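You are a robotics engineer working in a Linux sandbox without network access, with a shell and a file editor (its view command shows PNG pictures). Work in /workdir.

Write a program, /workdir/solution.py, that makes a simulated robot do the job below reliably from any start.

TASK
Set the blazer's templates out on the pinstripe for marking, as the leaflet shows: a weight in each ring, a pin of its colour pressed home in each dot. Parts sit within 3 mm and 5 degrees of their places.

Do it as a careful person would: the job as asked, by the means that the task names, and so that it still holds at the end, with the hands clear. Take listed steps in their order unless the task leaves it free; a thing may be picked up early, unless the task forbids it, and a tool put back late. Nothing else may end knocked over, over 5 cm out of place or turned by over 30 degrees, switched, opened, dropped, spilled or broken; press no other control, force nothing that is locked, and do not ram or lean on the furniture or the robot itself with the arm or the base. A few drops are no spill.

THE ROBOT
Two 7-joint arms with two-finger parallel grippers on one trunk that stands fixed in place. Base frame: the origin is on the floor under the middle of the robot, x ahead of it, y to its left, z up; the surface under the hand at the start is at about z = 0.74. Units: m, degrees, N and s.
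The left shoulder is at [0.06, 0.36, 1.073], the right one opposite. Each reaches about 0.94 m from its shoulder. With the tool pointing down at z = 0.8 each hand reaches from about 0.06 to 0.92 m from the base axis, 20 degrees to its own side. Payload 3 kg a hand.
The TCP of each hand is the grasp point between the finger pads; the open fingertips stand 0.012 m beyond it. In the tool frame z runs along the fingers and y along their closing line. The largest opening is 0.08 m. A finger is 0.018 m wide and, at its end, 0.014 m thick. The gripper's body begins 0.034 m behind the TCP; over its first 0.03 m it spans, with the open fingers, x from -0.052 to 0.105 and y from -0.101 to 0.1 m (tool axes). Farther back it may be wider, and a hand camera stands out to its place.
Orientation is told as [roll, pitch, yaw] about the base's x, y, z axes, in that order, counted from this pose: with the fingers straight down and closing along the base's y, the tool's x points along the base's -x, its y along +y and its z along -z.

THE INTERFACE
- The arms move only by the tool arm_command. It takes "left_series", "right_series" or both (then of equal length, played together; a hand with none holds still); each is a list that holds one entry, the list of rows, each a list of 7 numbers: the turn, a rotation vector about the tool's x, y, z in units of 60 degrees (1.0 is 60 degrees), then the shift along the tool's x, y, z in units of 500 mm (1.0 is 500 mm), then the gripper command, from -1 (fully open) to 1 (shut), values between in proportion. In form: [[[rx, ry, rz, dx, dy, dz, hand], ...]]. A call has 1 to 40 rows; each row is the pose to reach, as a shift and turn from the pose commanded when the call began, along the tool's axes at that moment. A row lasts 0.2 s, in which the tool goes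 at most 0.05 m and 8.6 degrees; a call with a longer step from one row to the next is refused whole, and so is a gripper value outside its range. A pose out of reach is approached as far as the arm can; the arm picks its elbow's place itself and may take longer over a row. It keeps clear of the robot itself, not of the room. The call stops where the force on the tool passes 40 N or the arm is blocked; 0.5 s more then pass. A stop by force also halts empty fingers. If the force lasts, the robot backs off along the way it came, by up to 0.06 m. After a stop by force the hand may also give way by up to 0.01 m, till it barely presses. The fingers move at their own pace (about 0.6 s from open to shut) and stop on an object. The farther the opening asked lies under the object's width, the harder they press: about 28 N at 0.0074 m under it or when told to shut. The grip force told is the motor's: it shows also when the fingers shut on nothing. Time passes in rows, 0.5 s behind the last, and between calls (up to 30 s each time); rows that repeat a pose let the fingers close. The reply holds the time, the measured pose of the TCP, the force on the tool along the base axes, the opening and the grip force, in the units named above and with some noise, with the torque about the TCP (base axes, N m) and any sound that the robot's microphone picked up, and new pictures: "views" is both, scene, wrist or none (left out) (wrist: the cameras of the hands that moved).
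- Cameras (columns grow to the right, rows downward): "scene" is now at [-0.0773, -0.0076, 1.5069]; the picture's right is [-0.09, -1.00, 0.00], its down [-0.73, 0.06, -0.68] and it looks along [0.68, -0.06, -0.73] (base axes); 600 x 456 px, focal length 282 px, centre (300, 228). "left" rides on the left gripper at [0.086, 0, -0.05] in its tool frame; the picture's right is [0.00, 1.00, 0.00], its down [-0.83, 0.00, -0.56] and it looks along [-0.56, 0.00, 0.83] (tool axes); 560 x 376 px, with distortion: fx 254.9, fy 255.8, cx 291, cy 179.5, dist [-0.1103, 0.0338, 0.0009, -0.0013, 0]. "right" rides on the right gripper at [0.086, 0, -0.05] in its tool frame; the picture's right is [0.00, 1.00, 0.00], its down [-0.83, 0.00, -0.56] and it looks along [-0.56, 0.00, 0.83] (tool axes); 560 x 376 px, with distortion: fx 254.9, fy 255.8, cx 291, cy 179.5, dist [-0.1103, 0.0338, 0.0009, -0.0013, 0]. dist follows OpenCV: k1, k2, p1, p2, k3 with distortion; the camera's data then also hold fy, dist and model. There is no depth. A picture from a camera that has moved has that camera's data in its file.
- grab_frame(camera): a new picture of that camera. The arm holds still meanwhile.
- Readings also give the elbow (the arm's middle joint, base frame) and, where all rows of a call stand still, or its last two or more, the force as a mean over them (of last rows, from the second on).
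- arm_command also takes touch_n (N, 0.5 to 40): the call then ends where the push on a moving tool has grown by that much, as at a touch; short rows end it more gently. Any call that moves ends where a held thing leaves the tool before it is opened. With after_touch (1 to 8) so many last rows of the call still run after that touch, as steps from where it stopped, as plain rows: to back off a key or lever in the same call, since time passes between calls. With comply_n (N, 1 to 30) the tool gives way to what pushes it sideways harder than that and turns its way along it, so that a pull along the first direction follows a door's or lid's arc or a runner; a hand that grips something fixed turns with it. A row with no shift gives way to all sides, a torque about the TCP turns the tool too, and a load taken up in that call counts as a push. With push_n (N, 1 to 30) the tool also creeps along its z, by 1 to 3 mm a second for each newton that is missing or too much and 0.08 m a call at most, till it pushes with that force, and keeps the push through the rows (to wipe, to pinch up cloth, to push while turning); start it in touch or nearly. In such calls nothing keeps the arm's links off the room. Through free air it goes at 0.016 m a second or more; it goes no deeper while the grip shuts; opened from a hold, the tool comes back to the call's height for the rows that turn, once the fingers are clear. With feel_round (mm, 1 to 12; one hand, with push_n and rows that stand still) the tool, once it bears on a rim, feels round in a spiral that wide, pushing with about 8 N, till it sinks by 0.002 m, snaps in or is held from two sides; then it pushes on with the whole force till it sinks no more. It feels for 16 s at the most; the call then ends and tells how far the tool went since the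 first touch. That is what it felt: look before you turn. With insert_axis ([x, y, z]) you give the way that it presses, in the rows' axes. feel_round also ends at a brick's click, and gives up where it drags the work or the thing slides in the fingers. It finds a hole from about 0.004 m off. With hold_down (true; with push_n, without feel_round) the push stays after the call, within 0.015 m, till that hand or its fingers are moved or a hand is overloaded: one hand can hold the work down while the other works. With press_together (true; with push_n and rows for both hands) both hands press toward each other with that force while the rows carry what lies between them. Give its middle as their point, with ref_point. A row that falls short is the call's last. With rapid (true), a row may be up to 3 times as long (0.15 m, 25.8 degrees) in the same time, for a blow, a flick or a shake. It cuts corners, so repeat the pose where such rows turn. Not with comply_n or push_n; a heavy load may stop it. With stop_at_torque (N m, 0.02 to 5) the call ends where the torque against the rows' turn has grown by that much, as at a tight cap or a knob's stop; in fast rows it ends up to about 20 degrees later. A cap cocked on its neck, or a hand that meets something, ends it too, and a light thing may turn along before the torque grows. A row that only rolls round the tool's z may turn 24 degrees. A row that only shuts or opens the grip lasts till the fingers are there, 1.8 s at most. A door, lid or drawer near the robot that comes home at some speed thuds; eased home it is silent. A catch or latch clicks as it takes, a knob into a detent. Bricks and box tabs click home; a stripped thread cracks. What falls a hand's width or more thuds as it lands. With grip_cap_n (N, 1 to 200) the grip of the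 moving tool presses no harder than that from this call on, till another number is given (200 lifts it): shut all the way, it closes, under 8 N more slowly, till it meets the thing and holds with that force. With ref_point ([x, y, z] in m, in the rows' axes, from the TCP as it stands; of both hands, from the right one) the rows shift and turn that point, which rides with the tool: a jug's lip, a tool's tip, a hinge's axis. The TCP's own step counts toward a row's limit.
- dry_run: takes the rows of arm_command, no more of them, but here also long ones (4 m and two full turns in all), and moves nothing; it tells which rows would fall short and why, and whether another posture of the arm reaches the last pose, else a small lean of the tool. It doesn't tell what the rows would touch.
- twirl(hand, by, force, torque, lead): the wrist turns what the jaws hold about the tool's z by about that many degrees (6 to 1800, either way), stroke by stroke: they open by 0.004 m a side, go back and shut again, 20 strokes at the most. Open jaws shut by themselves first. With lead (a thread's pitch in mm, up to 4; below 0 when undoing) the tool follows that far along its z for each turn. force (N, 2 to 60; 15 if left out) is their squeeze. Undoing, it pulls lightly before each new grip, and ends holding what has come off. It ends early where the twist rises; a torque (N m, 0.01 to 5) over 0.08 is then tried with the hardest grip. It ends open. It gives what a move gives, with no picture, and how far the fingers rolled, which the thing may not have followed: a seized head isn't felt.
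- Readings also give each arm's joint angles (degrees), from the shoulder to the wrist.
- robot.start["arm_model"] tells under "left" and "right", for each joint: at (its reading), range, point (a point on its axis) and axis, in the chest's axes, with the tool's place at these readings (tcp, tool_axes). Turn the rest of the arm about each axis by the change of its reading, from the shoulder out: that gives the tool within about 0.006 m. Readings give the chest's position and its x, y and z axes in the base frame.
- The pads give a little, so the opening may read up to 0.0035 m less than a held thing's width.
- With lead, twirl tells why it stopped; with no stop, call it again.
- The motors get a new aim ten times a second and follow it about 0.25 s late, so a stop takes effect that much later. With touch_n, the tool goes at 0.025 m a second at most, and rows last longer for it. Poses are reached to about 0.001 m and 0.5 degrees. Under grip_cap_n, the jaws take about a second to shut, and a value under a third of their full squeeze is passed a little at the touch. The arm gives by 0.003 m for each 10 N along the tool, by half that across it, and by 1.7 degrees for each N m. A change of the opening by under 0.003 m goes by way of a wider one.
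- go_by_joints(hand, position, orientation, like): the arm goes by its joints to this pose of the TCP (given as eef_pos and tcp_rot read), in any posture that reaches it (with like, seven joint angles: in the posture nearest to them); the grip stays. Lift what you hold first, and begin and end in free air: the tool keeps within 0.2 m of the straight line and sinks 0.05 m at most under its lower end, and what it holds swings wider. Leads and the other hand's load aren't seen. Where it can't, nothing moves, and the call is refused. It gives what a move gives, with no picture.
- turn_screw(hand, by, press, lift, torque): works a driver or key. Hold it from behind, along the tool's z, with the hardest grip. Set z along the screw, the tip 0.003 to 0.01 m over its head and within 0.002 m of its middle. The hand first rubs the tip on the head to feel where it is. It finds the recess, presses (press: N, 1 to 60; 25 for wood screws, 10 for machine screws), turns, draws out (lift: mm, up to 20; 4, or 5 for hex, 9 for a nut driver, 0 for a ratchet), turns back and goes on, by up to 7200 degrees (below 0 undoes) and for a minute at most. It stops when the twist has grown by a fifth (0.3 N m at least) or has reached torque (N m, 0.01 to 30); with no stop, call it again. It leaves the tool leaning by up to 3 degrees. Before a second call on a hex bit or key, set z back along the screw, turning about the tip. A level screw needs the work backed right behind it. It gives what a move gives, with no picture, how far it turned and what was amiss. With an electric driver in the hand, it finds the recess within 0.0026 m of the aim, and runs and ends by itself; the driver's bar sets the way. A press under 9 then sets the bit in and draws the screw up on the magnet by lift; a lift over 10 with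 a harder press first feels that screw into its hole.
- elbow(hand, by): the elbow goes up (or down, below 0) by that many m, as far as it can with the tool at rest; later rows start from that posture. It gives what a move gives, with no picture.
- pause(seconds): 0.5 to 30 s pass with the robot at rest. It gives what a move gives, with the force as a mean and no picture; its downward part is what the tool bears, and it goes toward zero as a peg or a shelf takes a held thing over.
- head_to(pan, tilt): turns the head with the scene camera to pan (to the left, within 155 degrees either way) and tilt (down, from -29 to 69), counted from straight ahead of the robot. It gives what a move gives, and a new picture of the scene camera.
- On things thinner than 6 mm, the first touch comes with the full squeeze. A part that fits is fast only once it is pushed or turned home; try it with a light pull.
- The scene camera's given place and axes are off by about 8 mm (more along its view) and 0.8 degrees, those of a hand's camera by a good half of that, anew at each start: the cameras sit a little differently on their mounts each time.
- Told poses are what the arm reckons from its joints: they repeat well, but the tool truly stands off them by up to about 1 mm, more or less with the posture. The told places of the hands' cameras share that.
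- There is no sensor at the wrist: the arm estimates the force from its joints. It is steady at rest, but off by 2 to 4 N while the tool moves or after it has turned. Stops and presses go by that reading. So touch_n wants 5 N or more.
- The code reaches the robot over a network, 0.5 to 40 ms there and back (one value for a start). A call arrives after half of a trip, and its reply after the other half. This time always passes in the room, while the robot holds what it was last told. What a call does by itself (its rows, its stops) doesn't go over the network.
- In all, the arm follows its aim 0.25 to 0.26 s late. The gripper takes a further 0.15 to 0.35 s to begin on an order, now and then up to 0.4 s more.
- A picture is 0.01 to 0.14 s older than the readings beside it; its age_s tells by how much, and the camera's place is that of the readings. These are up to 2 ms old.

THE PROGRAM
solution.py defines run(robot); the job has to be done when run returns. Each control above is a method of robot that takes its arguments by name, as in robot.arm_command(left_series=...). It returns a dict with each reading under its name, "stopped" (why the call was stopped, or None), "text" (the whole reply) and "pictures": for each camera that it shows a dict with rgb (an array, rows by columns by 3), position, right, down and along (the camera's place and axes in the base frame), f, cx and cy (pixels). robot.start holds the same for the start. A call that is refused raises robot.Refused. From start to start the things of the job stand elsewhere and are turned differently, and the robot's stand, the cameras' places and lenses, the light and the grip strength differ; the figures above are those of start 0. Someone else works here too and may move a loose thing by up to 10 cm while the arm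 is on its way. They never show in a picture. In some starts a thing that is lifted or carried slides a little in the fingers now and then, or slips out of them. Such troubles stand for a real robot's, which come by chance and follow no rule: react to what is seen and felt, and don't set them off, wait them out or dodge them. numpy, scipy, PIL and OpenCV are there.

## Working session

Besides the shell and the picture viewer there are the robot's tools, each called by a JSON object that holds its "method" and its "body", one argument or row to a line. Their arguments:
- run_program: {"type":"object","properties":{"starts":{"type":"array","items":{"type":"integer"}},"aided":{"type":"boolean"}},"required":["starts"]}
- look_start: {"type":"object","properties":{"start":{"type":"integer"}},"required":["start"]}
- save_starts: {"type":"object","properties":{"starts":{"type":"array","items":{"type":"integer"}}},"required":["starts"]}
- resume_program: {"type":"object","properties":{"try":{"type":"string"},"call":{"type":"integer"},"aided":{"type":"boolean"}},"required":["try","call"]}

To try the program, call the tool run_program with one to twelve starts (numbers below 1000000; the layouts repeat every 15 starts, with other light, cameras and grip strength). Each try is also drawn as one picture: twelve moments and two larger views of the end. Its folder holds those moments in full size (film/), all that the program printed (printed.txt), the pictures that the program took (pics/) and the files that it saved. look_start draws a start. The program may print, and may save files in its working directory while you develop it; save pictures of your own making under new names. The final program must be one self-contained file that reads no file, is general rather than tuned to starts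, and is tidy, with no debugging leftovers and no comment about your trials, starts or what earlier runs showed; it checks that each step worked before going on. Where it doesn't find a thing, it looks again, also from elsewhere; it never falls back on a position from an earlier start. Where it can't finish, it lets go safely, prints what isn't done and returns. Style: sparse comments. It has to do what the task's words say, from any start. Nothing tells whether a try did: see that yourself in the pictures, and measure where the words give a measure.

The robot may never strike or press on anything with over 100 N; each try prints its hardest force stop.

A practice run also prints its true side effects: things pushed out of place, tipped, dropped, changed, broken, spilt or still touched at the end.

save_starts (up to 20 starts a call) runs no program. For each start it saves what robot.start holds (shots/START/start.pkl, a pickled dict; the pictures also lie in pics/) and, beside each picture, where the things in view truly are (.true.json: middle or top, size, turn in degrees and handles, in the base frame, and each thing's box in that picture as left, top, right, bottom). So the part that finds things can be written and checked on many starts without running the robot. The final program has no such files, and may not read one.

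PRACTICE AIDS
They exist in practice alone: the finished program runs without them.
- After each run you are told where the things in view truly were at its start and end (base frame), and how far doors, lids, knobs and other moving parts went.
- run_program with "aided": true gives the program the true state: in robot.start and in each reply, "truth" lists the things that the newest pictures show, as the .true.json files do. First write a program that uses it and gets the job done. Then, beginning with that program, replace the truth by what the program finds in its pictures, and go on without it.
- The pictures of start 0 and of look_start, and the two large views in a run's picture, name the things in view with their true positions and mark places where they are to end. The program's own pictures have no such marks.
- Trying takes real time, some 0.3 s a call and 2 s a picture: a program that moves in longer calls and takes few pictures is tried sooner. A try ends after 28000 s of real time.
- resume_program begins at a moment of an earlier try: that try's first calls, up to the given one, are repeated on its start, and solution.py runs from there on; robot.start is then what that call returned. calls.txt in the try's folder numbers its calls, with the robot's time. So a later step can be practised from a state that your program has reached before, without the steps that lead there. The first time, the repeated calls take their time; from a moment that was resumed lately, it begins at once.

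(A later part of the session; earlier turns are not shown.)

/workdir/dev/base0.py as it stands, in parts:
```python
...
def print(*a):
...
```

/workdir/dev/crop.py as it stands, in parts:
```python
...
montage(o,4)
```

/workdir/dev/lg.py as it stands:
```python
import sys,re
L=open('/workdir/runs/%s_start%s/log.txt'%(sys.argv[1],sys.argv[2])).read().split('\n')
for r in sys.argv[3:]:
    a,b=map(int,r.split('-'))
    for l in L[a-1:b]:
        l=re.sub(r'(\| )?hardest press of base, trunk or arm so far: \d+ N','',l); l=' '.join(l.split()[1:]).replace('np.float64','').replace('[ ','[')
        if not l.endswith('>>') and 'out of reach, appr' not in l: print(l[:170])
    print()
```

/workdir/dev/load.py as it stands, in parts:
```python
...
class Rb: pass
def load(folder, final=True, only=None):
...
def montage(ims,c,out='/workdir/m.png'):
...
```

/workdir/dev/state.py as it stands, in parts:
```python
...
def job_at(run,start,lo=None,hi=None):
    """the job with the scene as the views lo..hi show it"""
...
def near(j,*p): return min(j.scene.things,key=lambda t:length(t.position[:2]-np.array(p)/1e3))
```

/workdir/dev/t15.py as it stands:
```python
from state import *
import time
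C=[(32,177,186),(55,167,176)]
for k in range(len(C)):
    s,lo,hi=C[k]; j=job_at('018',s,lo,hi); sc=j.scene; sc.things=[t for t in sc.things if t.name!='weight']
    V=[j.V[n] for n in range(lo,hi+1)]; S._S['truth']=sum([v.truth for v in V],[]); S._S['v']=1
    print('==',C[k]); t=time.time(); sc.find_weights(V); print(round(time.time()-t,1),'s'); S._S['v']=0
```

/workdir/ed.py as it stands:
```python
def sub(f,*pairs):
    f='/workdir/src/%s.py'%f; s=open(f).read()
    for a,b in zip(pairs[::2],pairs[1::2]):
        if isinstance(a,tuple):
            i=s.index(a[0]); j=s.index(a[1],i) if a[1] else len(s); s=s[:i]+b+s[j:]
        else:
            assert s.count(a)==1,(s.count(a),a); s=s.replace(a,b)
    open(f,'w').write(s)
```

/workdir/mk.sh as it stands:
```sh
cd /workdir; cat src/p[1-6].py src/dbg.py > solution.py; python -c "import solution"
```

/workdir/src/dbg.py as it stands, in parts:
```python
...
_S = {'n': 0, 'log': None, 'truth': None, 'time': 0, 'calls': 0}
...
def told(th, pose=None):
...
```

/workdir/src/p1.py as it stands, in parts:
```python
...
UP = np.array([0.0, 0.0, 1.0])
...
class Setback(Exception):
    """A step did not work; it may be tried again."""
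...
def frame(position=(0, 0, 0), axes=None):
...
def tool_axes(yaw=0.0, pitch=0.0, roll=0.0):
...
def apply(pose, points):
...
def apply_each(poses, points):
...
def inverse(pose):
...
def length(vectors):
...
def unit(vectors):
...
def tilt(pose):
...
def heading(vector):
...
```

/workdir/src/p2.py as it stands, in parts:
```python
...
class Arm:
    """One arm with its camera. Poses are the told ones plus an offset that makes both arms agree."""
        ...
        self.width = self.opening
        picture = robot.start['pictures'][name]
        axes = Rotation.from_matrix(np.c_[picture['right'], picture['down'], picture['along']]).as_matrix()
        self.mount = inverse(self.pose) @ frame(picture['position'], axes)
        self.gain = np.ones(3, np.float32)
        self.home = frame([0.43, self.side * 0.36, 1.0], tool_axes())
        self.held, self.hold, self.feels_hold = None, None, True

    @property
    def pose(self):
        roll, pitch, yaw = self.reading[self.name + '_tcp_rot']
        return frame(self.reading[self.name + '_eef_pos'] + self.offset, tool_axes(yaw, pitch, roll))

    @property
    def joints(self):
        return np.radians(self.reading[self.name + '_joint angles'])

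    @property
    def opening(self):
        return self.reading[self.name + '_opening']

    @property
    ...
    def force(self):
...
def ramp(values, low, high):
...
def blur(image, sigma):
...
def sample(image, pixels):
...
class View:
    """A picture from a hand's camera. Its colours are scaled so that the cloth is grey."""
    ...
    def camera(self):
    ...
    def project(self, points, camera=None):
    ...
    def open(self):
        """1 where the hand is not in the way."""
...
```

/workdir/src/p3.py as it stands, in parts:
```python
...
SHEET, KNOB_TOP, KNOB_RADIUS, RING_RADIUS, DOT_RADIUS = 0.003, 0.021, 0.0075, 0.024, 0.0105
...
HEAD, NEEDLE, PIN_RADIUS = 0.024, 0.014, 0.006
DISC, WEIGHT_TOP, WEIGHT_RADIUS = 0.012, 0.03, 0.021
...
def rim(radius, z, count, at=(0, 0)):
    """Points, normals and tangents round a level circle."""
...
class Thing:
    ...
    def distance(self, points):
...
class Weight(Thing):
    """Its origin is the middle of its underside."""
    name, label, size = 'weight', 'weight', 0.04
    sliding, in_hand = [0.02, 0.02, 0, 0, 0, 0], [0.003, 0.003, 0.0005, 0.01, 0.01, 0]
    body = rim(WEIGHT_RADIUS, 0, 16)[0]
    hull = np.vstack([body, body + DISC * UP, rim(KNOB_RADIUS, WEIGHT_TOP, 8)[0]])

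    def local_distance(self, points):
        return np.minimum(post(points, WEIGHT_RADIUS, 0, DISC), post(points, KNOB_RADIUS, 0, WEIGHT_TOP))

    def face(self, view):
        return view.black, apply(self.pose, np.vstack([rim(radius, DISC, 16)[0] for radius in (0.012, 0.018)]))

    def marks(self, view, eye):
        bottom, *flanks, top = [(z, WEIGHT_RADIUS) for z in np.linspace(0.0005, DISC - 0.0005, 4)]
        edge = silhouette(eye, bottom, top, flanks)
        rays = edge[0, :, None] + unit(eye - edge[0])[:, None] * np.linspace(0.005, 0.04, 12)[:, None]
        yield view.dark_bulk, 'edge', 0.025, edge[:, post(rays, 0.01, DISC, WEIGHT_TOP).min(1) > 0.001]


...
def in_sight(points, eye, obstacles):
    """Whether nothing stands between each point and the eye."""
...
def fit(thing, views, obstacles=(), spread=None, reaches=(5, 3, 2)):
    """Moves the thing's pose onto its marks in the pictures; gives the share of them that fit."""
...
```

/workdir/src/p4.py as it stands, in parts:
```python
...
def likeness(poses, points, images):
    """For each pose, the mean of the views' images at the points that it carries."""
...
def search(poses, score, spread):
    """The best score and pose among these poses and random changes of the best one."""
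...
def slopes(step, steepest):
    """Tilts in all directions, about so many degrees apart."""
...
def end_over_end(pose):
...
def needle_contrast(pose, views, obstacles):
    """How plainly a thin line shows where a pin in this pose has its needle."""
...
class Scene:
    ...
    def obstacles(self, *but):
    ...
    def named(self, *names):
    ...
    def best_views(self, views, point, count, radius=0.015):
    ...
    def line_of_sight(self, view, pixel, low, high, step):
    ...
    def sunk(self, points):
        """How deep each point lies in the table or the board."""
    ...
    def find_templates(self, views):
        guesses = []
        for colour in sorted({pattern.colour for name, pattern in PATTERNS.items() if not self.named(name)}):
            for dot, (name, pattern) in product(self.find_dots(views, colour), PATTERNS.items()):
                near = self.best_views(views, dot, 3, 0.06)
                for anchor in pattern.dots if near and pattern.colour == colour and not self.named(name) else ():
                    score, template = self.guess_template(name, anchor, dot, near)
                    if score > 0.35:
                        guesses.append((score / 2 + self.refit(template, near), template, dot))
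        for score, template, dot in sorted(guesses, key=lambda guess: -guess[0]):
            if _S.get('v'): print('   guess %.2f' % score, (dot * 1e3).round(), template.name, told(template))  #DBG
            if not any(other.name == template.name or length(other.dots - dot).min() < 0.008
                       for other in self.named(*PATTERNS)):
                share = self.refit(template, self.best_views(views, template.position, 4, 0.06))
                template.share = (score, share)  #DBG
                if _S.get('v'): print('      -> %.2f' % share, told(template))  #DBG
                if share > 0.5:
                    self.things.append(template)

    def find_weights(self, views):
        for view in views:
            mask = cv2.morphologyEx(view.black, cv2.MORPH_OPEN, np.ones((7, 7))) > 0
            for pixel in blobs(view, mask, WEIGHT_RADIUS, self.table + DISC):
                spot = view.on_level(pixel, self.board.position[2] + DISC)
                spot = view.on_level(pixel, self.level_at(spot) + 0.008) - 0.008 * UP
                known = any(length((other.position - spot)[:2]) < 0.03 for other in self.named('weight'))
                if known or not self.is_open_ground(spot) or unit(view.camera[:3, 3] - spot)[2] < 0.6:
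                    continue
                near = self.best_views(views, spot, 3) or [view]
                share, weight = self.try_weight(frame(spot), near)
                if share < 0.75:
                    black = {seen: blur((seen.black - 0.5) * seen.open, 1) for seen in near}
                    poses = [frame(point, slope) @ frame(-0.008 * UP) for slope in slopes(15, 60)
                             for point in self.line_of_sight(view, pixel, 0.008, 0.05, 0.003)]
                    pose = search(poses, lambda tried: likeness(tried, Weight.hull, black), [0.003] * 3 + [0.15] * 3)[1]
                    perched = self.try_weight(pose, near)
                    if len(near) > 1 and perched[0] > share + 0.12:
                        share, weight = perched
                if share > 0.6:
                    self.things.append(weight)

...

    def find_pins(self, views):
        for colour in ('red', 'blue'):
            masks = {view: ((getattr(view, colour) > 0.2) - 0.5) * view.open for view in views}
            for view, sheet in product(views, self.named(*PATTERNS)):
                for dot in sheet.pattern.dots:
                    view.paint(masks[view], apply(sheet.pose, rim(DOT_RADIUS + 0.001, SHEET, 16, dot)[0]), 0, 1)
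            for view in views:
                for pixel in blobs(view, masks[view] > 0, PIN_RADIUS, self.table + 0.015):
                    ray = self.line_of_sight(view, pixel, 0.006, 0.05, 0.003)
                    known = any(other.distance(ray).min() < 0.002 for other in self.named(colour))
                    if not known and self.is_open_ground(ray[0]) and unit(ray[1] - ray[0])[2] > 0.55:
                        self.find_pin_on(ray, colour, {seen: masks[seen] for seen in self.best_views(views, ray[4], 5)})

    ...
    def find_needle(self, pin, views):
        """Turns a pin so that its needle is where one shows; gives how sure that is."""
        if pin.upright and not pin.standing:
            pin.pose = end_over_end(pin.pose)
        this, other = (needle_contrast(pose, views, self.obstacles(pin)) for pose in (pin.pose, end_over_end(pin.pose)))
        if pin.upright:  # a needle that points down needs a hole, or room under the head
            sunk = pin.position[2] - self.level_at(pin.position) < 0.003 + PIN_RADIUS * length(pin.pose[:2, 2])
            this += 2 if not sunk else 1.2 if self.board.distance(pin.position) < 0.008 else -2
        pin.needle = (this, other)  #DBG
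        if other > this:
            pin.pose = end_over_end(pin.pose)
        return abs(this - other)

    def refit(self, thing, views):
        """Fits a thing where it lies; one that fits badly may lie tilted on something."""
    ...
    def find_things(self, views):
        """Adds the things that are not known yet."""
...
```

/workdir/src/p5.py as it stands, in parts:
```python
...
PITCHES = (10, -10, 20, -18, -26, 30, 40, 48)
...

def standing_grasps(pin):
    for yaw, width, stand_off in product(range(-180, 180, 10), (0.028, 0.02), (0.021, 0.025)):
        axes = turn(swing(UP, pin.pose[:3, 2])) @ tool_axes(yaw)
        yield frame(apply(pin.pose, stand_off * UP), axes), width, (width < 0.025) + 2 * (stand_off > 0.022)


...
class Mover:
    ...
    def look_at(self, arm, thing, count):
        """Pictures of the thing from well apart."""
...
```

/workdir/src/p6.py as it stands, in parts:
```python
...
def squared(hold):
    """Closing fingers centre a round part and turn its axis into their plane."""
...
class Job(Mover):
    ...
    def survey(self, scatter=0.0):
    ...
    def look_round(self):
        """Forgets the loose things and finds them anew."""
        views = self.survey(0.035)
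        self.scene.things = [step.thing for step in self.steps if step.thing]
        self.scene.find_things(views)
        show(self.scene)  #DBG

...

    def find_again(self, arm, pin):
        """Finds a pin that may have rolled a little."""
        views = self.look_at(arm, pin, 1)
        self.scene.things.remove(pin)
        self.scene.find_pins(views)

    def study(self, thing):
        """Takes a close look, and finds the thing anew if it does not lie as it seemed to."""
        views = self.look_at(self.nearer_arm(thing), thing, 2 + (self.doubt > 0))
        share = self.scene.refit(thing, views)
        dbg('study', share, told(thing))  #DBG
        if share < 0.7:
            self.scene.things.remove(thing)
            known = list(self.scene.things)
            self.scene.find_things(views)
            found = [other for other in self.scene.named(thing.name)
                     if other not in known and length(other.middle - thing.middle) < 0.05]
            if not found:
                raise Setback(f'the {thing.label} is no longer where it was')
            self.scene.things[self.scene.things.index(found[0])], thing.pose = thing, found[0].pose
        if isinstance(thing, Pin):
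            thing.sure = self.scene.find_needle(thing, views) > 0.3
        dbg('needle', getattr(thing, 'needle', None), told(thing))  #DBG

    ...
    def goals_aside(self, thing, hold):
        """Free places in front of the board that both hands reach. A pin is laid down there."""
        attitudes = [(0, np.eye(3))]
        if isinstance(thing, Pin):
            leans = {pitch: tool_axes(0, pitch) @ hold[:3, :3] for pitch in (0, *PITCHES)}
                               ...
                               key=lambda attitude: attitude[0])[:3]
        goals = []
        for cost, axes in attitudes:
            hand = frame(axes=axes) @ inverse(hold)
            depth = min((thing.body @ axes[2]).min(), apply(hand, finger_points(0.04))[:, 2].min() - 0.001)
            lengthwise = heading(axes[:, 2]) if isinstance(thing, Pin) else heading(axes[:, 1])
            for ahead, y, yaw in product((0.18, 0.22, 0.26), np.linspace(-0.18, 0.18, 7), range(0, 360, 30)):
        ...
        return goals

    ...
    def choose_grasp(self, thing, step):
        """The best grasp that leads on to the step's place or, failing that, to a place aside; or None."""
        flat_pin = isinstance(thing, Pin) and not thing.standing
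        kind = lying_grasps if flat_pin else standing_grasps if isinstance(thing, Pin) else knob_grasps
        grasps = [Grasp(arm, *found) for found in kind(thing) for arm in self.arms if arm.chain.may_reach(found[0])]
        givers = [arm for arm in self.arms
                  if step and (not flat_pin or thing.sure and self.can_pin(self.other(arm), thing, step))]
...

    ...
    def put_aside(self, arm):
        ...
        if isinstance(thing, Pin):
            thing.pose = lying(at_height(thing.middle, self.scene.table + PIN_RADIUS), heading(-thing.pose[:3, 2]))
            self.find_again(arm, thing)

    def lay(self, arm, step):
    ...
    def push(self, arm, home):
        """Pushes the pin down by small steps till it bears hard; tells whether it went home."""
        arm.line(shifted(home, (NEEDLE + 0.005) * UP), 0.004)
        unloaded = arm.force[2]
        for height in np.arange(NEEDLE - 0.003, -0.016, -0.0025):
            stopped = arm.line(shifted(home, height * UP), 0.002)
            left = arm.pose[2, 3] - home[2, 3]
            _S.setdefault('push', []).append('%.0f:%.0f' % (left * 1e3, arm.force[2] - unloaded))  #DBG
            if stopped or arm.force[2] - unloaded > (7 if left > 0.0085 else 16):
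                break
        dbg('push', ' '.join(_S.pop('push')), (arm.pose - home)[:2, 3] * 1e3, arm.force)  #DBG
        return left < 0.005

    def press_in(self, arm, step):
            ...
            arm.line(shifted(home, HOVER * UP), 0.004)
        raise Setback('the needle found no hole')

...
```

View /workdir/m.png

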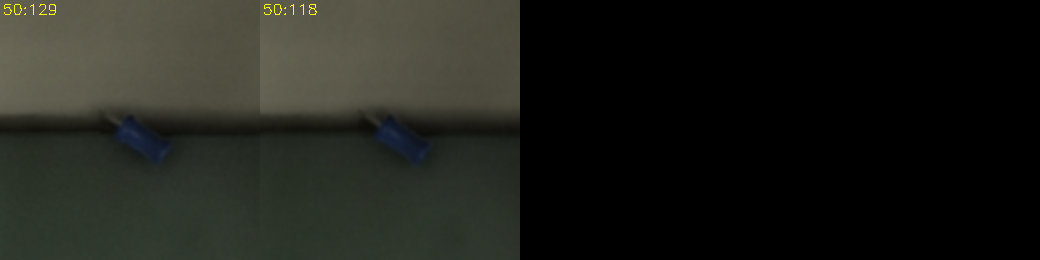

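```bash
cd /workdir/dev && python crop.py 019 57,197,206,743,-40,764,50 59,405,414,384,5,761,50 59,183,207,604,-92,774,50 59,160,181,737,-29,765,50; cd ..; python dev/lg.py 019 66 86-95 | cut -c1-170; grep -h "in hand weight" runs/01[789]_start*/log.txt | awk '{print $8}' | sort -n | head -20 | tr '\n' ' '
```

```text
57 [('cloth weight', [0.743, -0.04, 0.764], -91.0, 75)]
59 [('cloth weight', [0.384, 0.005, 0.761], -167.0, 90)]
59 [('cloth weight', [0.604, -0.092, 0.774], 100.0, 127)]
59 [('cloth weight', [0.736, -0.03, 0.765], 77.0, 36)]
c359 v97 sits blue pin in the flap 2 share 1.00 [-0.13 0.15 -0.21] tilt 0.0 yaw 0.0 @[652 -105 766] t0 ERR [0.1 0.8 1.4] t0
c359 v97 ===== blue pin in the cuff
c367 v99 study 0.9871794871794872 @[581 -537 747] t90 ERR [0.3 -0.3 0.7] y-0 t90
c367 v99 needle ((1.2176865932325152), (0.03234366174417889)) @[581 -537 747] t90 ERR [0.3 -0.3 0.7] y-0 t90
c368 v99 grasp blue right cost 10.7 room 3.6 w 32 yaw -70 lean 18 False
c371 v100 hover share 0.88 [-0.68 0.03 0. ] @[581 -537 747] t89 ERR [-0.2 -0.1 1. ] y2 t90
c375 v100 gripped 0.0 [-0.8 -0.2 0.2] [0.23 0.57 -0.12]
c375 v100 SETBACK Setback: the fingers missed the blue pin.
c400 v110 scene 12 12 fla[661 -143] col[664 51] lap[550 -134] cuf[557 71] blu[652 -105] wei[779 -6] wei[732 345] wei[890 248] wei[768 202] red[702 -63] red[748 -1] red[76
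c400 v110 ===== red pin in the collar

0.00 0.00 0.00 0.00 0.00 0.00 0.56 0.63 0.65 0.69 0.69 0.71 0.73 0.80 0.80 0.82 0.87 0.87 0.88 0.88 
```

View /workdir/m.png

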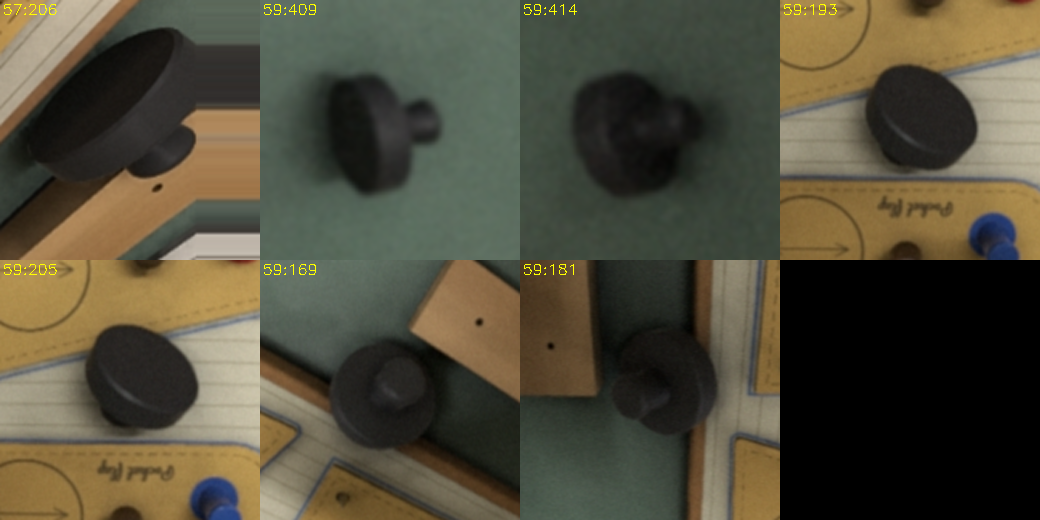

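```bash
cd /workdir && cat > dev/gr.py <<'E'
import glob,re,sys
for f in sorted(glob.glob('/workdir/runs/%s_start*/log.txt'%sys.argv[1])):
    L=open(f).read().split('\n')
    for i,l in enumerate(L):
        w=l.split()
        if len(w)>7 and w[3]=='grasp' and w[4] in('red','blue') and float(w[7])>float(sys.argv[2]):
            g=[x for x in L[i+1:i+5] if 'gripped' in x]; h=[x for x in L[i+1:i+4] if 'hover' in x]; s=[x.split('Setback:')[-1][:32] for x in L[i+1:i+6] if 'Setback' in x]
            print(f.split('/')[-2].replace('start',''),' '.join(w[4:]).replace('cost ','c').replace('room ','r'),h and re.search(r'@\[[^\]]*\]',h[0])[0],g and g[0].split()[4],*s)
        if len(w)>7 and w[3]=='rake': print(f.split('/')[-2],' '.join(w[3:]))
E
python dev/gr.py '01[6789]' 7.5
```

```text
017_19 blue right c8.5 r12.7 w 33 yaw 112 lean 10 False @[ 864 -448  746] 0.0116  the blue cannot be brought ther
017_19 red right c17.3 r3.9 w 50 yaw -119 lean 48 False @[ 889 -394  745] 0.0374
017_30 blue right c10.7 r3.6 w 38 yaw -3 lean 0 False @[ 747 -156  747] 0.0248  the right arm was stopped: stop
017_30 red right c25.2 r0.0 w 50 yaw 9 lean 10 False @[799 -73 746] 0.0377
017_31 blue right c20.9 r0.6 w 38 yaw -7 lean 10 False @[ 805 -125  747] 0.0246
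017_31 red left c8.4 r3.6 w 50 yaw -11 lean 10 False @[795 111 746] 0.0378
017_35 red right c10.1 r2.6 w 50 yaw 13 lean 10 False @[796 -34 746] 0.038  the right arm was stopped: stop
017_35 red right c7.9 r3.9 w 32 yaw -10 lean 0 False @[ 739 -202  746] 0.0116
017_36 blue right c10.8 r4.3 w 32 yaw -71 lean 18 False @[ 581 -537  746] 0.0113
017_38 red right c10.0 r3.4 w 50 yaw 3 lean 0 False @[ 732 -173  746] 0.0378
017_38 red right c10.2 r9.4 w 50 yaw 66 lean 18 False @[ 875 -326  746] 0.0381
017_40 blue right c8.5 r3.3 w 24 yaw -75 lean 30 False @[ 504 -214  748] 0.0115
017_40 red right c12.3 r3.5 w 49 yaw -7 lean 10 False @[743 -55 747] 0.0359  the red did not come up.
017_40 red left c8.1 r3.1 w 50 yaw -13 lean 0 False @[743  61 747] 0.0377
017_40 red right c7.9 r3.4 w 25 yaw -3 lean 0 False @[735 -54 753] 0.0117
017_42 red right c15.8 r0.9 w 50 yaw 12 lean 10 False @[799 -19 747] 0.0378
017_43 red right c9.5 r5.3 w 30 yaw 31 lean 18 False @[ 864 -340  747] 0.0115
017_44 red left c17.9 r2.3 w 31 yaw 16 lean 0 False @[729  39 747] 0.0205
018_32 blue right c10.0 r9.8 w 50 yaw 21 lean 18 False @[ 896 -426  746] 0.0376
018_32 red right c7.9 r4.3 w 50 yaw -4 lean 10 False @[ 792 -208  745] 0.038
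018_32 red right c9.7 r2.7 w 17 yaw -62 lean 0 False @[ 604 -300  766] 0.0112
018_34 blue right c7.6 r6.7 w 50 yaw -16 lean 0 False @[773 -48 746] 0.0376
018_34 blue right c9.2 r17.1 w 30 yaw -112 lean 20 False @[ 864 -447  747] 0.0116  the right arm was stopped: drop
018_34 red right c9.2 r4.2 w 50 yaw 3 lean 0 False @[ 503 -126  764] 0.0376
018_34 red right c17.7 r4.2 w 50 yaw -120 lean 48 False @[ 889 -395  746] 0.0372
018_45 blue right c10.8 r4.3 w 38 yaw -10 lean 0 False @[ 748 -157  747] 0.0245
018_45 red right c21.8 r0.2 w 50 yaw 3 lean 10 False @[801 -74 746] 0.0377
018_47 blue right c10.0 r7.2 w 50 yaw 21 lean 18 False @[ 896 -425  747] 0.0377
018_47 red right c7.8 r4.9 w 50 yaw -3 lean 10 False @[ 792 -207  746] 0.0377
018_48 blue right c8.5 r1.7 w 29 yaw 5 lean 0 False @[619  76 764] 0.0113
018_50 red right c10.0 r2.9 w 50 yaw 12 lean 10 False @[796 -34 746] 0.0378
018_50 red right c7.7 r5.1 w 32 yaw -8 lean 0 False @[ 739 -202  746] 0.0112
018_55 blue right c8.9 r2.5 w 24 yaw -74 lean 30 False @[ 504 -213  747] 0.0115
018_55 red right c12.8 r2.9 w 49 yaw -7 lean 10 False @[743 -54 746] 0.0242  the right arm was stopped: drop
018_55 red left c8.5 r2.7 w 50 yaw -12 lean 0 False @[743  61 746] 0.0379
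019_57 blue right c8.6 r3.9 w 31 yaw 3 lean 0 False @[ 606 -157  763] 0.0112
019_57 red right c11.7 r1.7 w 50 yaw 4 lean 10 False @[799 -19 746] 0.0378
019_58 red right c9.7 r5.0 w 30 yaw 31 lean 18 False @[ 864 -340  747] 0.0112
019_59 blue right c10.2 r3.2 w 26 yaw 33 lean 0 False @[607 -24 763] 0.0112
019_59 red left c15.6 r1.0 w 50 yaw -1 lean 0 False @[730  39 746] 0.0372
019_60 blue right c10.9 r3.9 w 38 yaw -9 lean 0 False @[ 747 -157  747] 0.0242
019_60 red right c20.9 r0.3 w 50 yaw 10 lean 10 False @[800 -74 746] 0.0377
019_61 blue right c22.9 r0.9 w 48 yaw -2 lean 10 False @[ 805 -125  746] 0.0248
019_61 red left c8.9 r3.2 w 50 yaw -11 lean 10 False @[794 111 746] 0.0378
019_61 red left c7.6 r4.0 w 24 yaw -29 lean 0 False @[641 103 767] 0.0113
019_62 blue right c9.9 r6.7 w 50 yaw 33 lean 18 False @[ 898 -424  746] 0.0376
019_62 red right c7.9 r4.7 w 50 yaw -4 lean 10 False @[ 792 -207  747] 0.0378
019_63 blue left c7.9 r1.8 w 29 yaw 3 lean 0 False @[614  77 764] 0.0116
019_63 red left c11.4 r1.4 w 50 yaw -1 lean 10 False @[623  47 763] 0.0376
019_65 red right c14.1 r2.7 w 36 yaw -16 lean 0 False @[730  -7 747] 0.0199  the red pin did not come up.
019_65 red left c15.8 r1.0 w 50 yaw -90 lean 0 False @[529 -12 763] 0.0374
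019_65 red right c8.2 r4.2 w 32 yaw -9 lean 0 False @[ 738 -202  747] 0.0113
019_66 blue right c10.7 r3.6 w 32 yaw -70 lean 18 False @[ 581 -537  747] 0.0  the fingers missed the blue pin
019_66 red left c12.3 r3.0 w 50 yaw 6 lean 0 False @[617  87 763] 0.037
019_68 red right c10.0 r3.2 w 50 yaw 9 lean 0 False @[ 731 -172  747] 0.0376
019_68 red right c10.0 r10.1 w 50 yaw 66 lean 18 False @[ 874 -325  746] 0.0377  the right arm was stopped: drop
019_68 red right c18.6 r4.3 w 16 yaw 0 lean 10 False NEEDLE @[ 835 -267  746] 0.0005
019_70 blue right c8.9 r2.4 w 24 yaw -74 lean 30 False @[ 503 -214  747] 0.0115
019_70 red left c8.3 r2.7 w 50 yaw -13 lean 0 False @[743  61 746] 0.0377
019_70 red right c12.9 r3.0 w 49 yaw -7 lean 10 False @[742 -55 747] 0.0118
```

```bash
cd /workdir/dev && sed -n '372,378p' ../runs/019_start66/calls.txt | cut -c1-200; cat > t17.py <<'E'
from state import *
j=job_at('019',66,77,100); p=near(j,581,-537); j.scene.refit(p,[j.V[98],j.V[99]]); j.scene.find_needle(p,[j.V[98],j.V[99]])
print(p.middle*1e3,heading(-p.pose[:3,2]),[(t.name,(t.position*1e3).round()) for t in j.scene.things if length(t.position-p.position)<0.15])
g=j.choose_grasp(p,None); h=inverse(g.pose)@p.pose
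print('tip,foot,top in tool',apply(h,np.outer([-NEEDLE,0,HEAD],UP))*1e3)
for n in range(100,112): print(n,[(t['centre'],t['yaw'],t['tilt']) for t in j.V[n].truth if 'blue' in t['name'] and t['centre'][1]<-0.4])
E
python t17.py; cd ..; for f in runs/01[6789]_start*/log.txt; do echo -n "$(echo $f | sed 's/runs.//;s/_start/:/;s/.log.txt//')=$(grep -c 'no longer' $f) "; done
```

```text
372 659.3 s arm_command
373 661.7 s arm_command
374 664.0 s arm_command
375 666.6 s arm_command
376 667.5 s arm_command
377 669.9 s arm_command
378 671.3 s arm_command
[ 586.18 -542.37  746.64] 133.8538489477498 [('blue', array([ 578., -534.,  747.]))]
grasp blue right cost 10.8 room 3.5 w 32 yaw -70 lean 18 False 
tip,foot,top in tool [[ 18.54  -9.96   3.81]
 [  6.41  -4.27   7.83]
 [-14.41   5.49  14.73]]
100 [([0.581, -0.537, 0.746], 44.0, 90)]
101 []
102 []
103 [([0.663, -0.588, 0.746], 111.0, 93)]
104 [([0.663, -0.588, 0.746], 111.0, 93)]
105 [([0.663, -0.588, 0.746], 111.0, 93)]
106 [([0.663, -0.588, 0.746], 111.0, 93)]
107 [([0.663, -0.588, 0.746], 111.0, 93)]
108 [([0.663, -0.588, 0.746], 111.0, 93)]
109 [([0.663, -0.588, 0.746], 111.0, 93)]
110 [([0.663, -0.588, 0.746], 111.0, 93)]
111 []
017:19=0 017:30=0 017:31=0 017:33=0 017:35=0 017:36=0 017:37=0 017:38=1 017:40=0 017:42=0 017:43=1 017:44=1 018:32=0 018:34=0 018:39=0 018:41=0 018:45=0 018:46=1 018:47=0 018:48=0 018:49=1 018:50=0 018:52=0 018:55=0 019:57=0 019:58=0 019:59=11 019:60=0 019:61=1 019:62=0 019:63=0 019:65=1 019:66=1 019:67=0 019:68=1 019:70=1 
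```

```bash
cd /workdir && for a in "58 187-191" "58 216-220" "60 191-195" "61 205-209" "63 145-147" "65 97-100" "70 174-177"; do python dev/lg.py 019 $a | grep -v "=====\|scene\|needle\|^$" | cut -c1-185; echo; done
```

```text
c786 v176 gripped 0.0154 [-0.6 -0.4 -0.9] [-0.2 -0.1 0.34]
c793 v177 in hand weight share 0.69 [-0.15 0. 27.34] [1.71 0.1 27.85] turn [-0.1 -0.28 0. ] @[557 -231 795] t0 ERR [-1.4 0.9 2.3] t0
c796 v177 laid 0.0 [0.7 0.2 2.9] [0.83 -0.36 2.6 ]
c802 v179 sits weight on the lapel 2 share 0.82 [1.53 2.37 0. ] tilt 0.0 yaw 0.0 @[561 -234 776] t0 ERR [-0.1 0.2 0.1] t0
c810 v183 sits weight on the lapel 4 share 0.85 [1.41 2.22 0. ] tilt 0.0 yaw 0.0 @[561 -234 776] t0 ERR [-0.2 0.3 0.1] t0

c918 v206 laid 0.004000794822283429 [-0.4 -0.3 0.5] [0.73 -0.13 3.93]
c920 v207 in hand weight share 0.69 [2.39 -0.36 27.71] [2.39 -0.38 28.06] turn [0.07 -0.22 -0. ] @[659 -236 795] t0 ERR [-0.1 -2. 3.3] t0
c923 v207 laid 0.0 [-0.2 -1.1 4.8] [0.41 0.36 3.4 ]
c929 v209 sits weight on the flap 2 share 0.81 [-2.69 0.45 0. ] tilt 0.0 yaw -0.0 @[660 -233 776] t0 ERR [0.2 -0.2 0.1] t0
c937 v213 sits weight on the flap 4 share 0.71 [-2.66 0.43 0. ] tilt 0.0 yaw -0.0 @[660 -233 776] t0 ERR [0.2 -0.2 0.1] t0

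c841 v200 gripped 0.0156 [-1.4 -0.7 1.1] [-0.04 0.6 0.3 ]
c848 v201 in hand weight share 0.88 [4.16 0. 28.39] [6.03 -0.04 28.93] turn [-0.14 -0.4 0.02] @[658 -185 795] t0 ERR [-0.9 1. 1.4] t0
c851 v201 laid 0.0 [-0.6 -0.1 4.4] [0.21 -0.38 1.66]
c857 v203 sits weight on the flap 2 share 0.89 [1.69 1.14 -0. ] tilt 0.0 yaw 0.0 @[660 -188 776] t0 ERR [0.1 -0.5 -0.4] t0
c863 v206 sits weight on the flap 3 share 0.88 [1.82 1.13 -0. ] tilt 0.0 yaw 0.0 @[660 -189 776] t0 ERR [0.1 -0.6 -0.4] t0

c933 v213 gripped 0.0154 [-0.8 -2.4 3. ] [0.39 0.27 0.9 ]
c941 v214 in hand weight share 1.00 [0.39 0. 27.9 ] [-0.92 -0.1 27.54] turn [0.08 0.22 0. ] @[562 163 796] t0 ERR [1.3 -1.3 -2.5] t1
c944 v214 laid 0.0 [0.2 1.6 -1.6] [0.38 0.09 -0.24]
c950 v216 sits weight on the cuff 2 share 0.82 [-2.11 -0.98 0. ] tilt 0.0 yaw 0.0 @[561 166 776] t0 ERR [-0.4 -0.2 0.2] t0
c958 v220 sits weight on the cuff 4 share 0.79 [-2.04 -0.86 0. ] tilt 0.0 yaw 0.0 @[561 166 776] t0 ERR [-0.3 -0.3 0.2] t0

c632 v160 gripped 0.0116 [0.6 -0.1 -1.8] [0.1 -0.02 -0.63]
c633 v160 >> stopped in row 13 (right hand): the held thing left the tool; the commanded pose is now the measured one
c633 v160 SETBACK Setback: the red pin did not come up.

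c416 v101 hover share 0.94 [-0.18 -0.4 0. ] @[730 -7 747] t91 ERR [-0.2 -0.5 0.6] y-177 t90
c420 v101 gripped 0.0199 [1.3 0.5 -0.5] [0.47 0.07 0.01]
c421 v101 >> stopped in row 13 (right hand): the held thing left the tool; the commanded pose is now the measured one
c421 v101 SETBACK Setback: the red pin did not come up.

c732 v151 hover share 1.00 [0.05 0.02 0. ] @[851 294 755] t0 ERR [-0.3 -0.2 0.4] t0
c736 v151 gripped 0.0154 [0. -0.5 -0.2] [0.21 -0.09 -0.03]
c737 v151 >> stopped in row 11 (left hand): the held thing left the tool; the commanded pose is now the measured one
c737 v151 SETBACK Setback: the weight did not come up.
```

```bash
cd /workdir/dev && cat > t18.py <<'E'
from load import *
import re
def one(d,n):
    r=Rb(); r.start=pickle.load(open(d+'/start.pkl','rb')); x=pickle.load(open(d+'/v%03d.pkl'%n,'rb')); a=Arm(r,x['name']); p=dict(x['pic']); p['rgb']=cv2.imdecode(p['rgb'],1)
    v=View(a,p); v.told=x['told']; v.opening=x['opening']; v.truth=x['truth']; v.n=n; a.mount,a.offset,a.gain=x['mount'],x['offset'],x['gain']; return v
if __name__=='__main__':
  SP=[[.003,.003,.0005],[.001,.001,.003],[.0003,.0003,.003],[.00015,.00015,.003],[1e-6,1e-6,.003]]; E=[]
  for d in sorted(glob.glob('/workdir/runs/01[789]_start*')):
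    for l in open(d+'/log.txt'):
        if 'in hand weight' in l and 'share 0.00' not in l:
            v=one(d,int(l.split()[2][1:])); h=np.array(re.findall(r'\[([^\]]*)\]',l)[0].split(),float)/1e3; p0=frame(apply(v.tool,h))
            t=min([t for t in v.truth if 'weight' in t['name']],key=lambda t:length(t['centre']-p0[:3,3])); e=[]
            for sp in SP:
                w=Weight(p0); s=fit(w,[v],[],sp+[.01,.01,0],(12,6,3,2)); e.append([*(apply(w.pose,0.015*UP)-t['centre'])*1e3,s])
            E.append(e)
  E=np.array(E); print(len(E))
  for i,sp in enumerate(SP): print(sp,'lat',np.percentile(length(E[:,i,:2]),[50,90,97,100]),'z',np.percentile(E[:,i,2],[0,10,50,90,100]),'share',np.percentile(E[:,i,3],[0,5,50]))
E
python t18.py
```

```text
112
[0.003, 0.003, 0.0005] lat [0.84 1.57 1.95 5.16] z [-5.96 -0.77 -0.23  0.53  3.8 ] share [0.61 0.75 1.  ]
[0.001, 0.001, 0.003] lat [0.84 1.36 1.81 2.81] z [-2.91 -0.95 -0.39  0.45  5.19] share [0.56 0.86 1.  ]
[0.0003, 0.0003, 0.003] lat [0.6  1.07 1.48 1.82] z [-1.39 -0.56  0.07  0.84  5.59] share [0.5  0.84 1.  ]
[0.00015, 0.00015, 0.003] lat [0.54 1.12 1.37 1.92] z [-1.28 -0.43  0.18  1.01  5.96] share [0.56 0.84 1.  ]
[1e-06, 1e-06, 0.003] lat [0.52 1.11 1.33 1.96] z [-1.31 -0.39  0.23  1.04  6.11] share [0.5  0.82 1.  ]
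```

```bash
cd /workdir/dev && cat > t19.py <<'E'
from state import *
j=job_at('019',66,1,1); sc=j.scene
o=[]
for lo,hi in((1,20),(101,110)):
  V=[j.V[n] for n in range(lo,hi+1)]; R=[]
  for x in np.arange(1.04,0.2,-0.04):
    row=''
    for y in np.arange(0.72,-0.6,-0.025):
        p=np.array([x,y,sc.table+0.006]); n=sum(sample(v.open,v.project(p[None]))[0]>0.99 and unit(v.camera[:3,3]-p)[2]>0.55 and in_sight(p[None],v.camera[:3,3],sc.fixtures)[0] for v in V)
        row+='#' if min(f.distance(p) for f in sc.fixtures)<0 else '.' if not n else '-' if not sc.best_views(V,p,5) else str(min(n,9))
    R.append('%.2f %s'%(x,row))
  o.append(R)
for a,b in zip(*o): print(a,' ',b[5:])
E
python t19.py
```

```text
1.04 ...........-1111111111111.................11111111-..   ............-111111111111.................1111111....
1.00 ............-11111111111.#################1111111-...   .............111111111111#################111111-....
0.96 ............-11122222222.#################1111111....   .............111111111111#################11222211-..
0.92 ###########1222222222222.#################1112222-...   ###########..122222222221#################11222211-.1
0.88 ###########22222222223331#################1122222-..1   ###########22222222222332#################11222211.11
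0.84 ###########22222222224454#################22222221111   ###########33222222222554#################33333333221
0.80 ###########333443333346656567888553333333333333332221   ###########333444433334444556666443333323433343333111
0.76 ###########134445544456567899999########3344443332111   ###########234444554444444457775########4454444331111
0.72 ..112222111144455554672222221112222222266644444322111   .-111222211134444555452222211111222222244455444421111
0.68 .-11122221114444555588#################47554444421111   ..11122222223444455556#################44445444421122
0.64 ..11122222223444555587#################58565444321112   ..-1112222223344445555#################65555454432222
0.60 ..-1112222233554455578#################67533444323322   ...1111222223444445445#################66554333322222
0.56 ...1111111222344333468#################77422222222221   ...-111111112334332334#################44432221112222
0.52 ...-111111222243324457#################59322232222222   ...-111111122334332335#################45432221222222
0.48 ...-1111112222333344457899999999999888886222322222221   ....1111111223223332344555555534345555555422222222222
0.44 ....1111112222233334456555799989987766564333322222221   ....-111111222223333444455555545555555555433322222222
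0.40 ....-111111222233334444555555776755555543333222222211   .....111111122222333322233333322333333333222222222222
0.36 .....-111---22222222222333333222233333321111111111---   ............-111111111112222222222222222211111111111.
0.32 ............11111111111122222222222222211111111111...   .............111111111111222222222222222111111111111.
0.28 ............-111111111112222222222222211111111111-...   .............11111111111122222222222222211111111111..
0.24 .............111111111111222222222222211111111111....   .............-1111111111112222222222222111111111111..
```

```bash
cd /workdir && python - <<'E'
from ed import sub
sub('p3', "[0.02, 0.02, 0, 0, 0, 0], [0.003, 0.003, 0.0005, 0.01, 0.01, 0]", "[0.02, 0.02, 0, 0, 0, 0], [0.00025, 0.00025, 0.003, 0.01, 0.01, 0]",
'''    body = rim(WEIGHT_RADIUS, 0, 16)[0]
    hull = np.vstack([body, body + DISC * UP, rim(KNOB_RADIUS, WEIGHT_TOP, 8)[0]])
''', '''    knob = rim(KNOB_RADIUS - 0.001, WEIGHT_TOP - 0.001, 12)[0]
    body = np.vstack([rim(WEIGHT_RADIUS, z, 16)[0] for z in (0, DISC)] + [knob])
''', '''    @property
    def standing(self):
        return tilt(self.pose) < 45

''', '', '''    @property
    def tilted(self):''', '''    @property
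    def standing(self):
        return tilt(self.pose) < 45

    @property
    def tilted(self):''')
sub('p4', ('                if share < 0.75:\n                    black', '    def find_pins'), '''                if share < 0.8 and len(near) > 1:
                    tipped = self.try_tipped_weight(self.line_of_sight(view, pixel, 0.008, 0.055, 0.003), near)
                    if tipped[0] > share + 0.1:
                        share, weight = tipped
                if share > 0.52:
                    self.things.append(weight)

    def try_weight(self, pose, views):
        """Fits a weight near that pose; gives how much of it the pictures bear out, and the weight."""
        def blackness(points):
            pixels = {view: view.project(apply(weight.pose, points)) for view in views}
            shown = sum(sample(view.open, where).sum() for view, where in pixels.items())
            return sum(sample(view.black, where).sum() for view, where in pixels.items()) / max(shown, 1)

        weight = Weight(pose)
        share = fit(weight, views, self.obstacles(), weight.tumbling if weight.tilted else None, (8, 4, 2))
        face = np.vstack([rim(radius, DISC, 12)[0] for radius in (0.006, 0.012, 0.017)])
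        weight.share = (share, blackness(face), blackness(Weight.knob))  #DBG
        if _S.get('v') and share > 0.3: print('      -> ', np.array(weight.share), told(weight))  #DBG
        new = all(length(other.position - weight.position) > 0.025 for other in self.named('weight'))
        return (share - 0.4 * (1 - blackness(Weight.knob))) * (new and blackness(face) > 0.75), weight

    def try_tipped_weight(self, ray, views):
        def score(poses):
            return likeness(poses, Weight.body, black) - 15 * self.sunk(apply_each(poses, Weight.body)).max(1).clip(0)

        black = {view: blur((view.black - 0.5) * view.open, 1) for view in views}
        guesses = np.array([[frame(point, slope) @ frame(-0.008 * UP) for point in ray] for slope in slopes(22, 132)])
        guesses = np.array([along[score(along).argmax()] for along in guesses])
        return max((self.try_weight(search([guess], score, [0.002] * 3 + [0.1] * 3)[1], views)
                    for guess in guesses[np.argsort(-score(guesses))[:8]]), key=lambda tried: tried[0])

''', ('        if pin.upright and not pin.standing:', '        pin.needle ='), '''        if pin.upright:  # on the bare table there is no room for a needle under the head
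            if pin.standing == (pin.middle[2] < self.table + HEAD / 2 + 0.008):
                pin.pose = end_over_end(pin.pose)
            return 1.0
        this, other = (needle_contrast(pose, views, self.obstacles(pin)) for pose in (pin.pose, end_over_end(pin.pose)))
''')
sub('p5', '''def standing_grasps(pin):''', '''def rim_grasps(weight):
    """Across the disc of a weight that has tipped over, so that pitching the hand rights it."""
    middle = apply(weight.pose, DISC / 2 * UP)
    for about, skew, pitch, lift in product((0, 180), range(-30, 31, 10), (0, *PITCHES), (0, 0.004, 0.008)):
        axes = tool_axes(heading(weight.pose[:3, 2]) + about + skew, pitch)
        left = min(tilt(tool_axes(0, other) @ axes.T @ weight.pose[:3, :3]) for other in PITCHES)
        cost = abs(skew) / 10 + abs(pitch) / 30 + lift / 0.004 + left / 15 + 10 * ramp(left, 50, 70)
        yield frame(middle - lift * axes[:, 2], axes), 2 * WEIGHT_RADIUS + 0.014, cost, False


def standing_grasps(pin):''')
sub('p6', "self.survey(0.035)", "self.survey(0.035 + 0.015 * self.doubt)",
('    def find_again(', '    def study('), '''    def find_again(self, arm, thing):
        """Finds a thing that may have rolled a little."""
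        views = self.look_at(arm, thing, 1 if isinstance(thing, Pin) else 2)
        self.scene.things.remove(thing)
        self.scene.find_things(views)

''', '''            if not found:
                raise Setback(f'the {thing.label} is no longer where it was')
            self.scene.things[self.scene.things.index(found[0])], thing.pose = thing, found[0].pose
''', '''            if found:
                thing.pose = found[0].pose
                self.scene.things.remove(found[0])
            elif share < 0.55:
                raise Setback(f'the {thing.label} is no longer where it was')
            self.scene.things.append(thing)
''', "2 + (self.doubt > 0))", "2 + (self.doubt > 0 or isinstance(thing, Weight)))",
('        """Free places in front of the board', '        goals = []\n        for cost, axes'), '''        """Free places in front of the board that both hands reach. A pin is laid down there, a weight righted."""
        attitudes, wanted = [(0, np.eye(3))], 90 * isinstance(thing, Pin)
        if wanted or not thing.standing:
            leans = {pitch: tool_axes(0, pitch) @ hold[:3, :3] for pitch in (0, *PITCHES)}
            attitudes = sorted(((abs(tilt(axes) - wanted) / 6 + abs(pitch) / 30, axes) for pitch, axes in leans.items()),
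                               key=lambda attitude: attitude[0])[:3]
''', "lengthwise = heading(axes[:, 2]) if isinstance(thing, Pin) else heading(axes[:, 1])", "lengthwise = heading(axes[:, 1 if isinstance(thing, Template) else 2])",
'''        flat_pin = isinstance(thing, Pin) and not thing.standing
        kind = lying_grasps if flat_pin else standing_grasps if isinstance(thing, Pin) else knob_grasps
''', '''        flat_pin = isinstance(thing, Pin) and not thing.standing
        kinds = {Template: (knob_grasps, knob_grasps), Weight: (rim_grasps, knob_grasps), Pin: (lying_grasps, standing_grasps)}
        kind = kinds[type(thing)][bool(thing.standing)]
''', '''heading(-thing.pose[:3, 2]))
            self.find_again(arm, thing)''', '''heading(-thing.pose[:3, 2]))
        if tilt(thing.pose) > 2:
            self.find_again(arm, thing)''',
'''        if share > 0.5:
            giver.hold = squared(inverse(views[0].tool) @ pin.pose)
''', '''        if share > 0.5:
            giver.hold = squared(inverse(views[0].tool) @ pin.pose)
        elif self.doubt < 2:
            raise Setback('the pin has slid in the fingers')
''', "tells whether it went home.", "tells whether it snapped home.", "        unloaded = arm.force[2]\n", "        unloaded, snapped = arm.force[2], False\n",
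"            left = arm.pose[2, 3] - home[2, 3]\n", "            left = arm.pose[2, 3] - home[2, 3]\n            snapped |= 'snap' in arm.reading['text']\n",
"        return left < 0.005\n", "        return snapped\n", "'the needle found no hole'", "f'the {step.label} would not snap home'")
E
sh mk.sh; cd dev; sed -i 's/^C=.*/C=[("018",32,177,186),("018",55,167,176),("019",57,197,206),("019",57,207,216),("019",59,405,414),("019",59,183,192),("019",59,205,207),("019",59,158,167)]/; s/s,lo,hi=C\[k\]; j=job_at(.018.,/run,s,lo,hi=C[k]; j=job_at(run,/' t15.py; sed -i "s/S._S\['v'\]=1/S._S['v']=0/" t15.py; cat >> t15.py <<'E'
    print(len(sc.named('weight')),*[str(np.array(w.share))+told(w) for w in sc.named('weight') if w.tilted or not told(w).endswith('t0')])
E
python t15.py
```

```text
== ('018', 32, 177, 186)
1.8 s
4 [0.78 0.99 0.76]@[ 784 -209  763] t36 ERR [-0.8 -0.5 -2.5] t41
== ('018', 55, 167, 176)
1.0 s
4 [0.79 0.99 0.91]@[663   0 761] t161 ERR [  1.4   4.9 -17.4] t16
== ('019', 57, 197, 206)
3.4 s
2
== ('019', 57, 207, 216)
1.9 s
3
== ('019', 59, 405, 414)
1.2 s
4 [0.93 0.82 0.26]@[384   6 760] t91 ERR [-0.4  0.7 -0.8] t90
== ('019', 59, 183, 192)
0.5 s
4 [0.88 0.99 1.  ]@[596 -87 785] t21 ERR [-7.8  4.7 11.4] t127
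== ('019', 59, 205, 207)
0.4 s
1 [0.59 0.99 1.  ]@[599 -87 784] t12 ERR [-5.   4.6 10.3] t127
== ('019', 59, 158, 167)
0.7 s
4 [0.71 1.   0.87]@[736 -29 762] t34 ERR [-0.5  1.5 -2.5] t36 [0.89 0.93 1.  ]@[852 345 738] t131 ERR [  4.9   4.6 -16.6] t0
```

```bash
cd /workdir/dev && cat > t20.py <<'E'
from state import *
C=[("018",32,177,186,(785,-208,765)),("018",55,167,176,(662,-5,778)),("019",57,207,216,(743,-40,764)),("019",59,405,414,(384,5,761)),("019",59,183,192,(604,-92,774)),("019",59,205,207,(604,-92,774)),("019",59,158,167,(736,-30,765)),("019",59,158,167,(847,340,755)),("019",57,197,206,(743,-40,764)),("019",59,179,181,(736,-30,765))]
D=[]
for run,s,lo,hi,p in C:
    j=job_at(run,s,lo,hi); sc=j.scene; p=np.array(p)/1e3; sc.things=[t for t in sc.things if t.name!='weight' or length(t.position-p)>0.04]
    V=[j.V[n] for n in range(lo,hi+1)]
    for v in V:
        for k in list(v.__dict__):
            if isinstance(getattr(View,k,None),cached_property): del v.__dict__[k]
        v.arm.robot=v.arm.reading=None
    D.append((sc,V,p))
pickle.dump(D,open('W.pkl','wb'))
E
python t20.py; cat > t21.py <<'E'
from state import *
o=[]
for sc,V,p in pickle.load(open('W.pkl','rb'))[:9]:
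    B=sc.best_views(V,p,3,0.03); print(len(B),end=' ')
    for v in (B*3)[:2]:
        c=v.project(p); h=int(40*.255/length(v.camera[:3,3]-p))
        for im in (np.clip(v.raw*1.6,0,255).astype(np.uint8),(np.dstack([v.black]*3)*255).astype(np.uint8)):
            o.append(cv2.resize(cv2.getRectSubPix(im,(2*h,2*h),tuple(map(float,c))),(120,120),interpolation=cv2.INTER_CUBIC))
montage(o,12)
E
python t21.py
```

```text
3 3 3 2 3 3 3 2 1 
```

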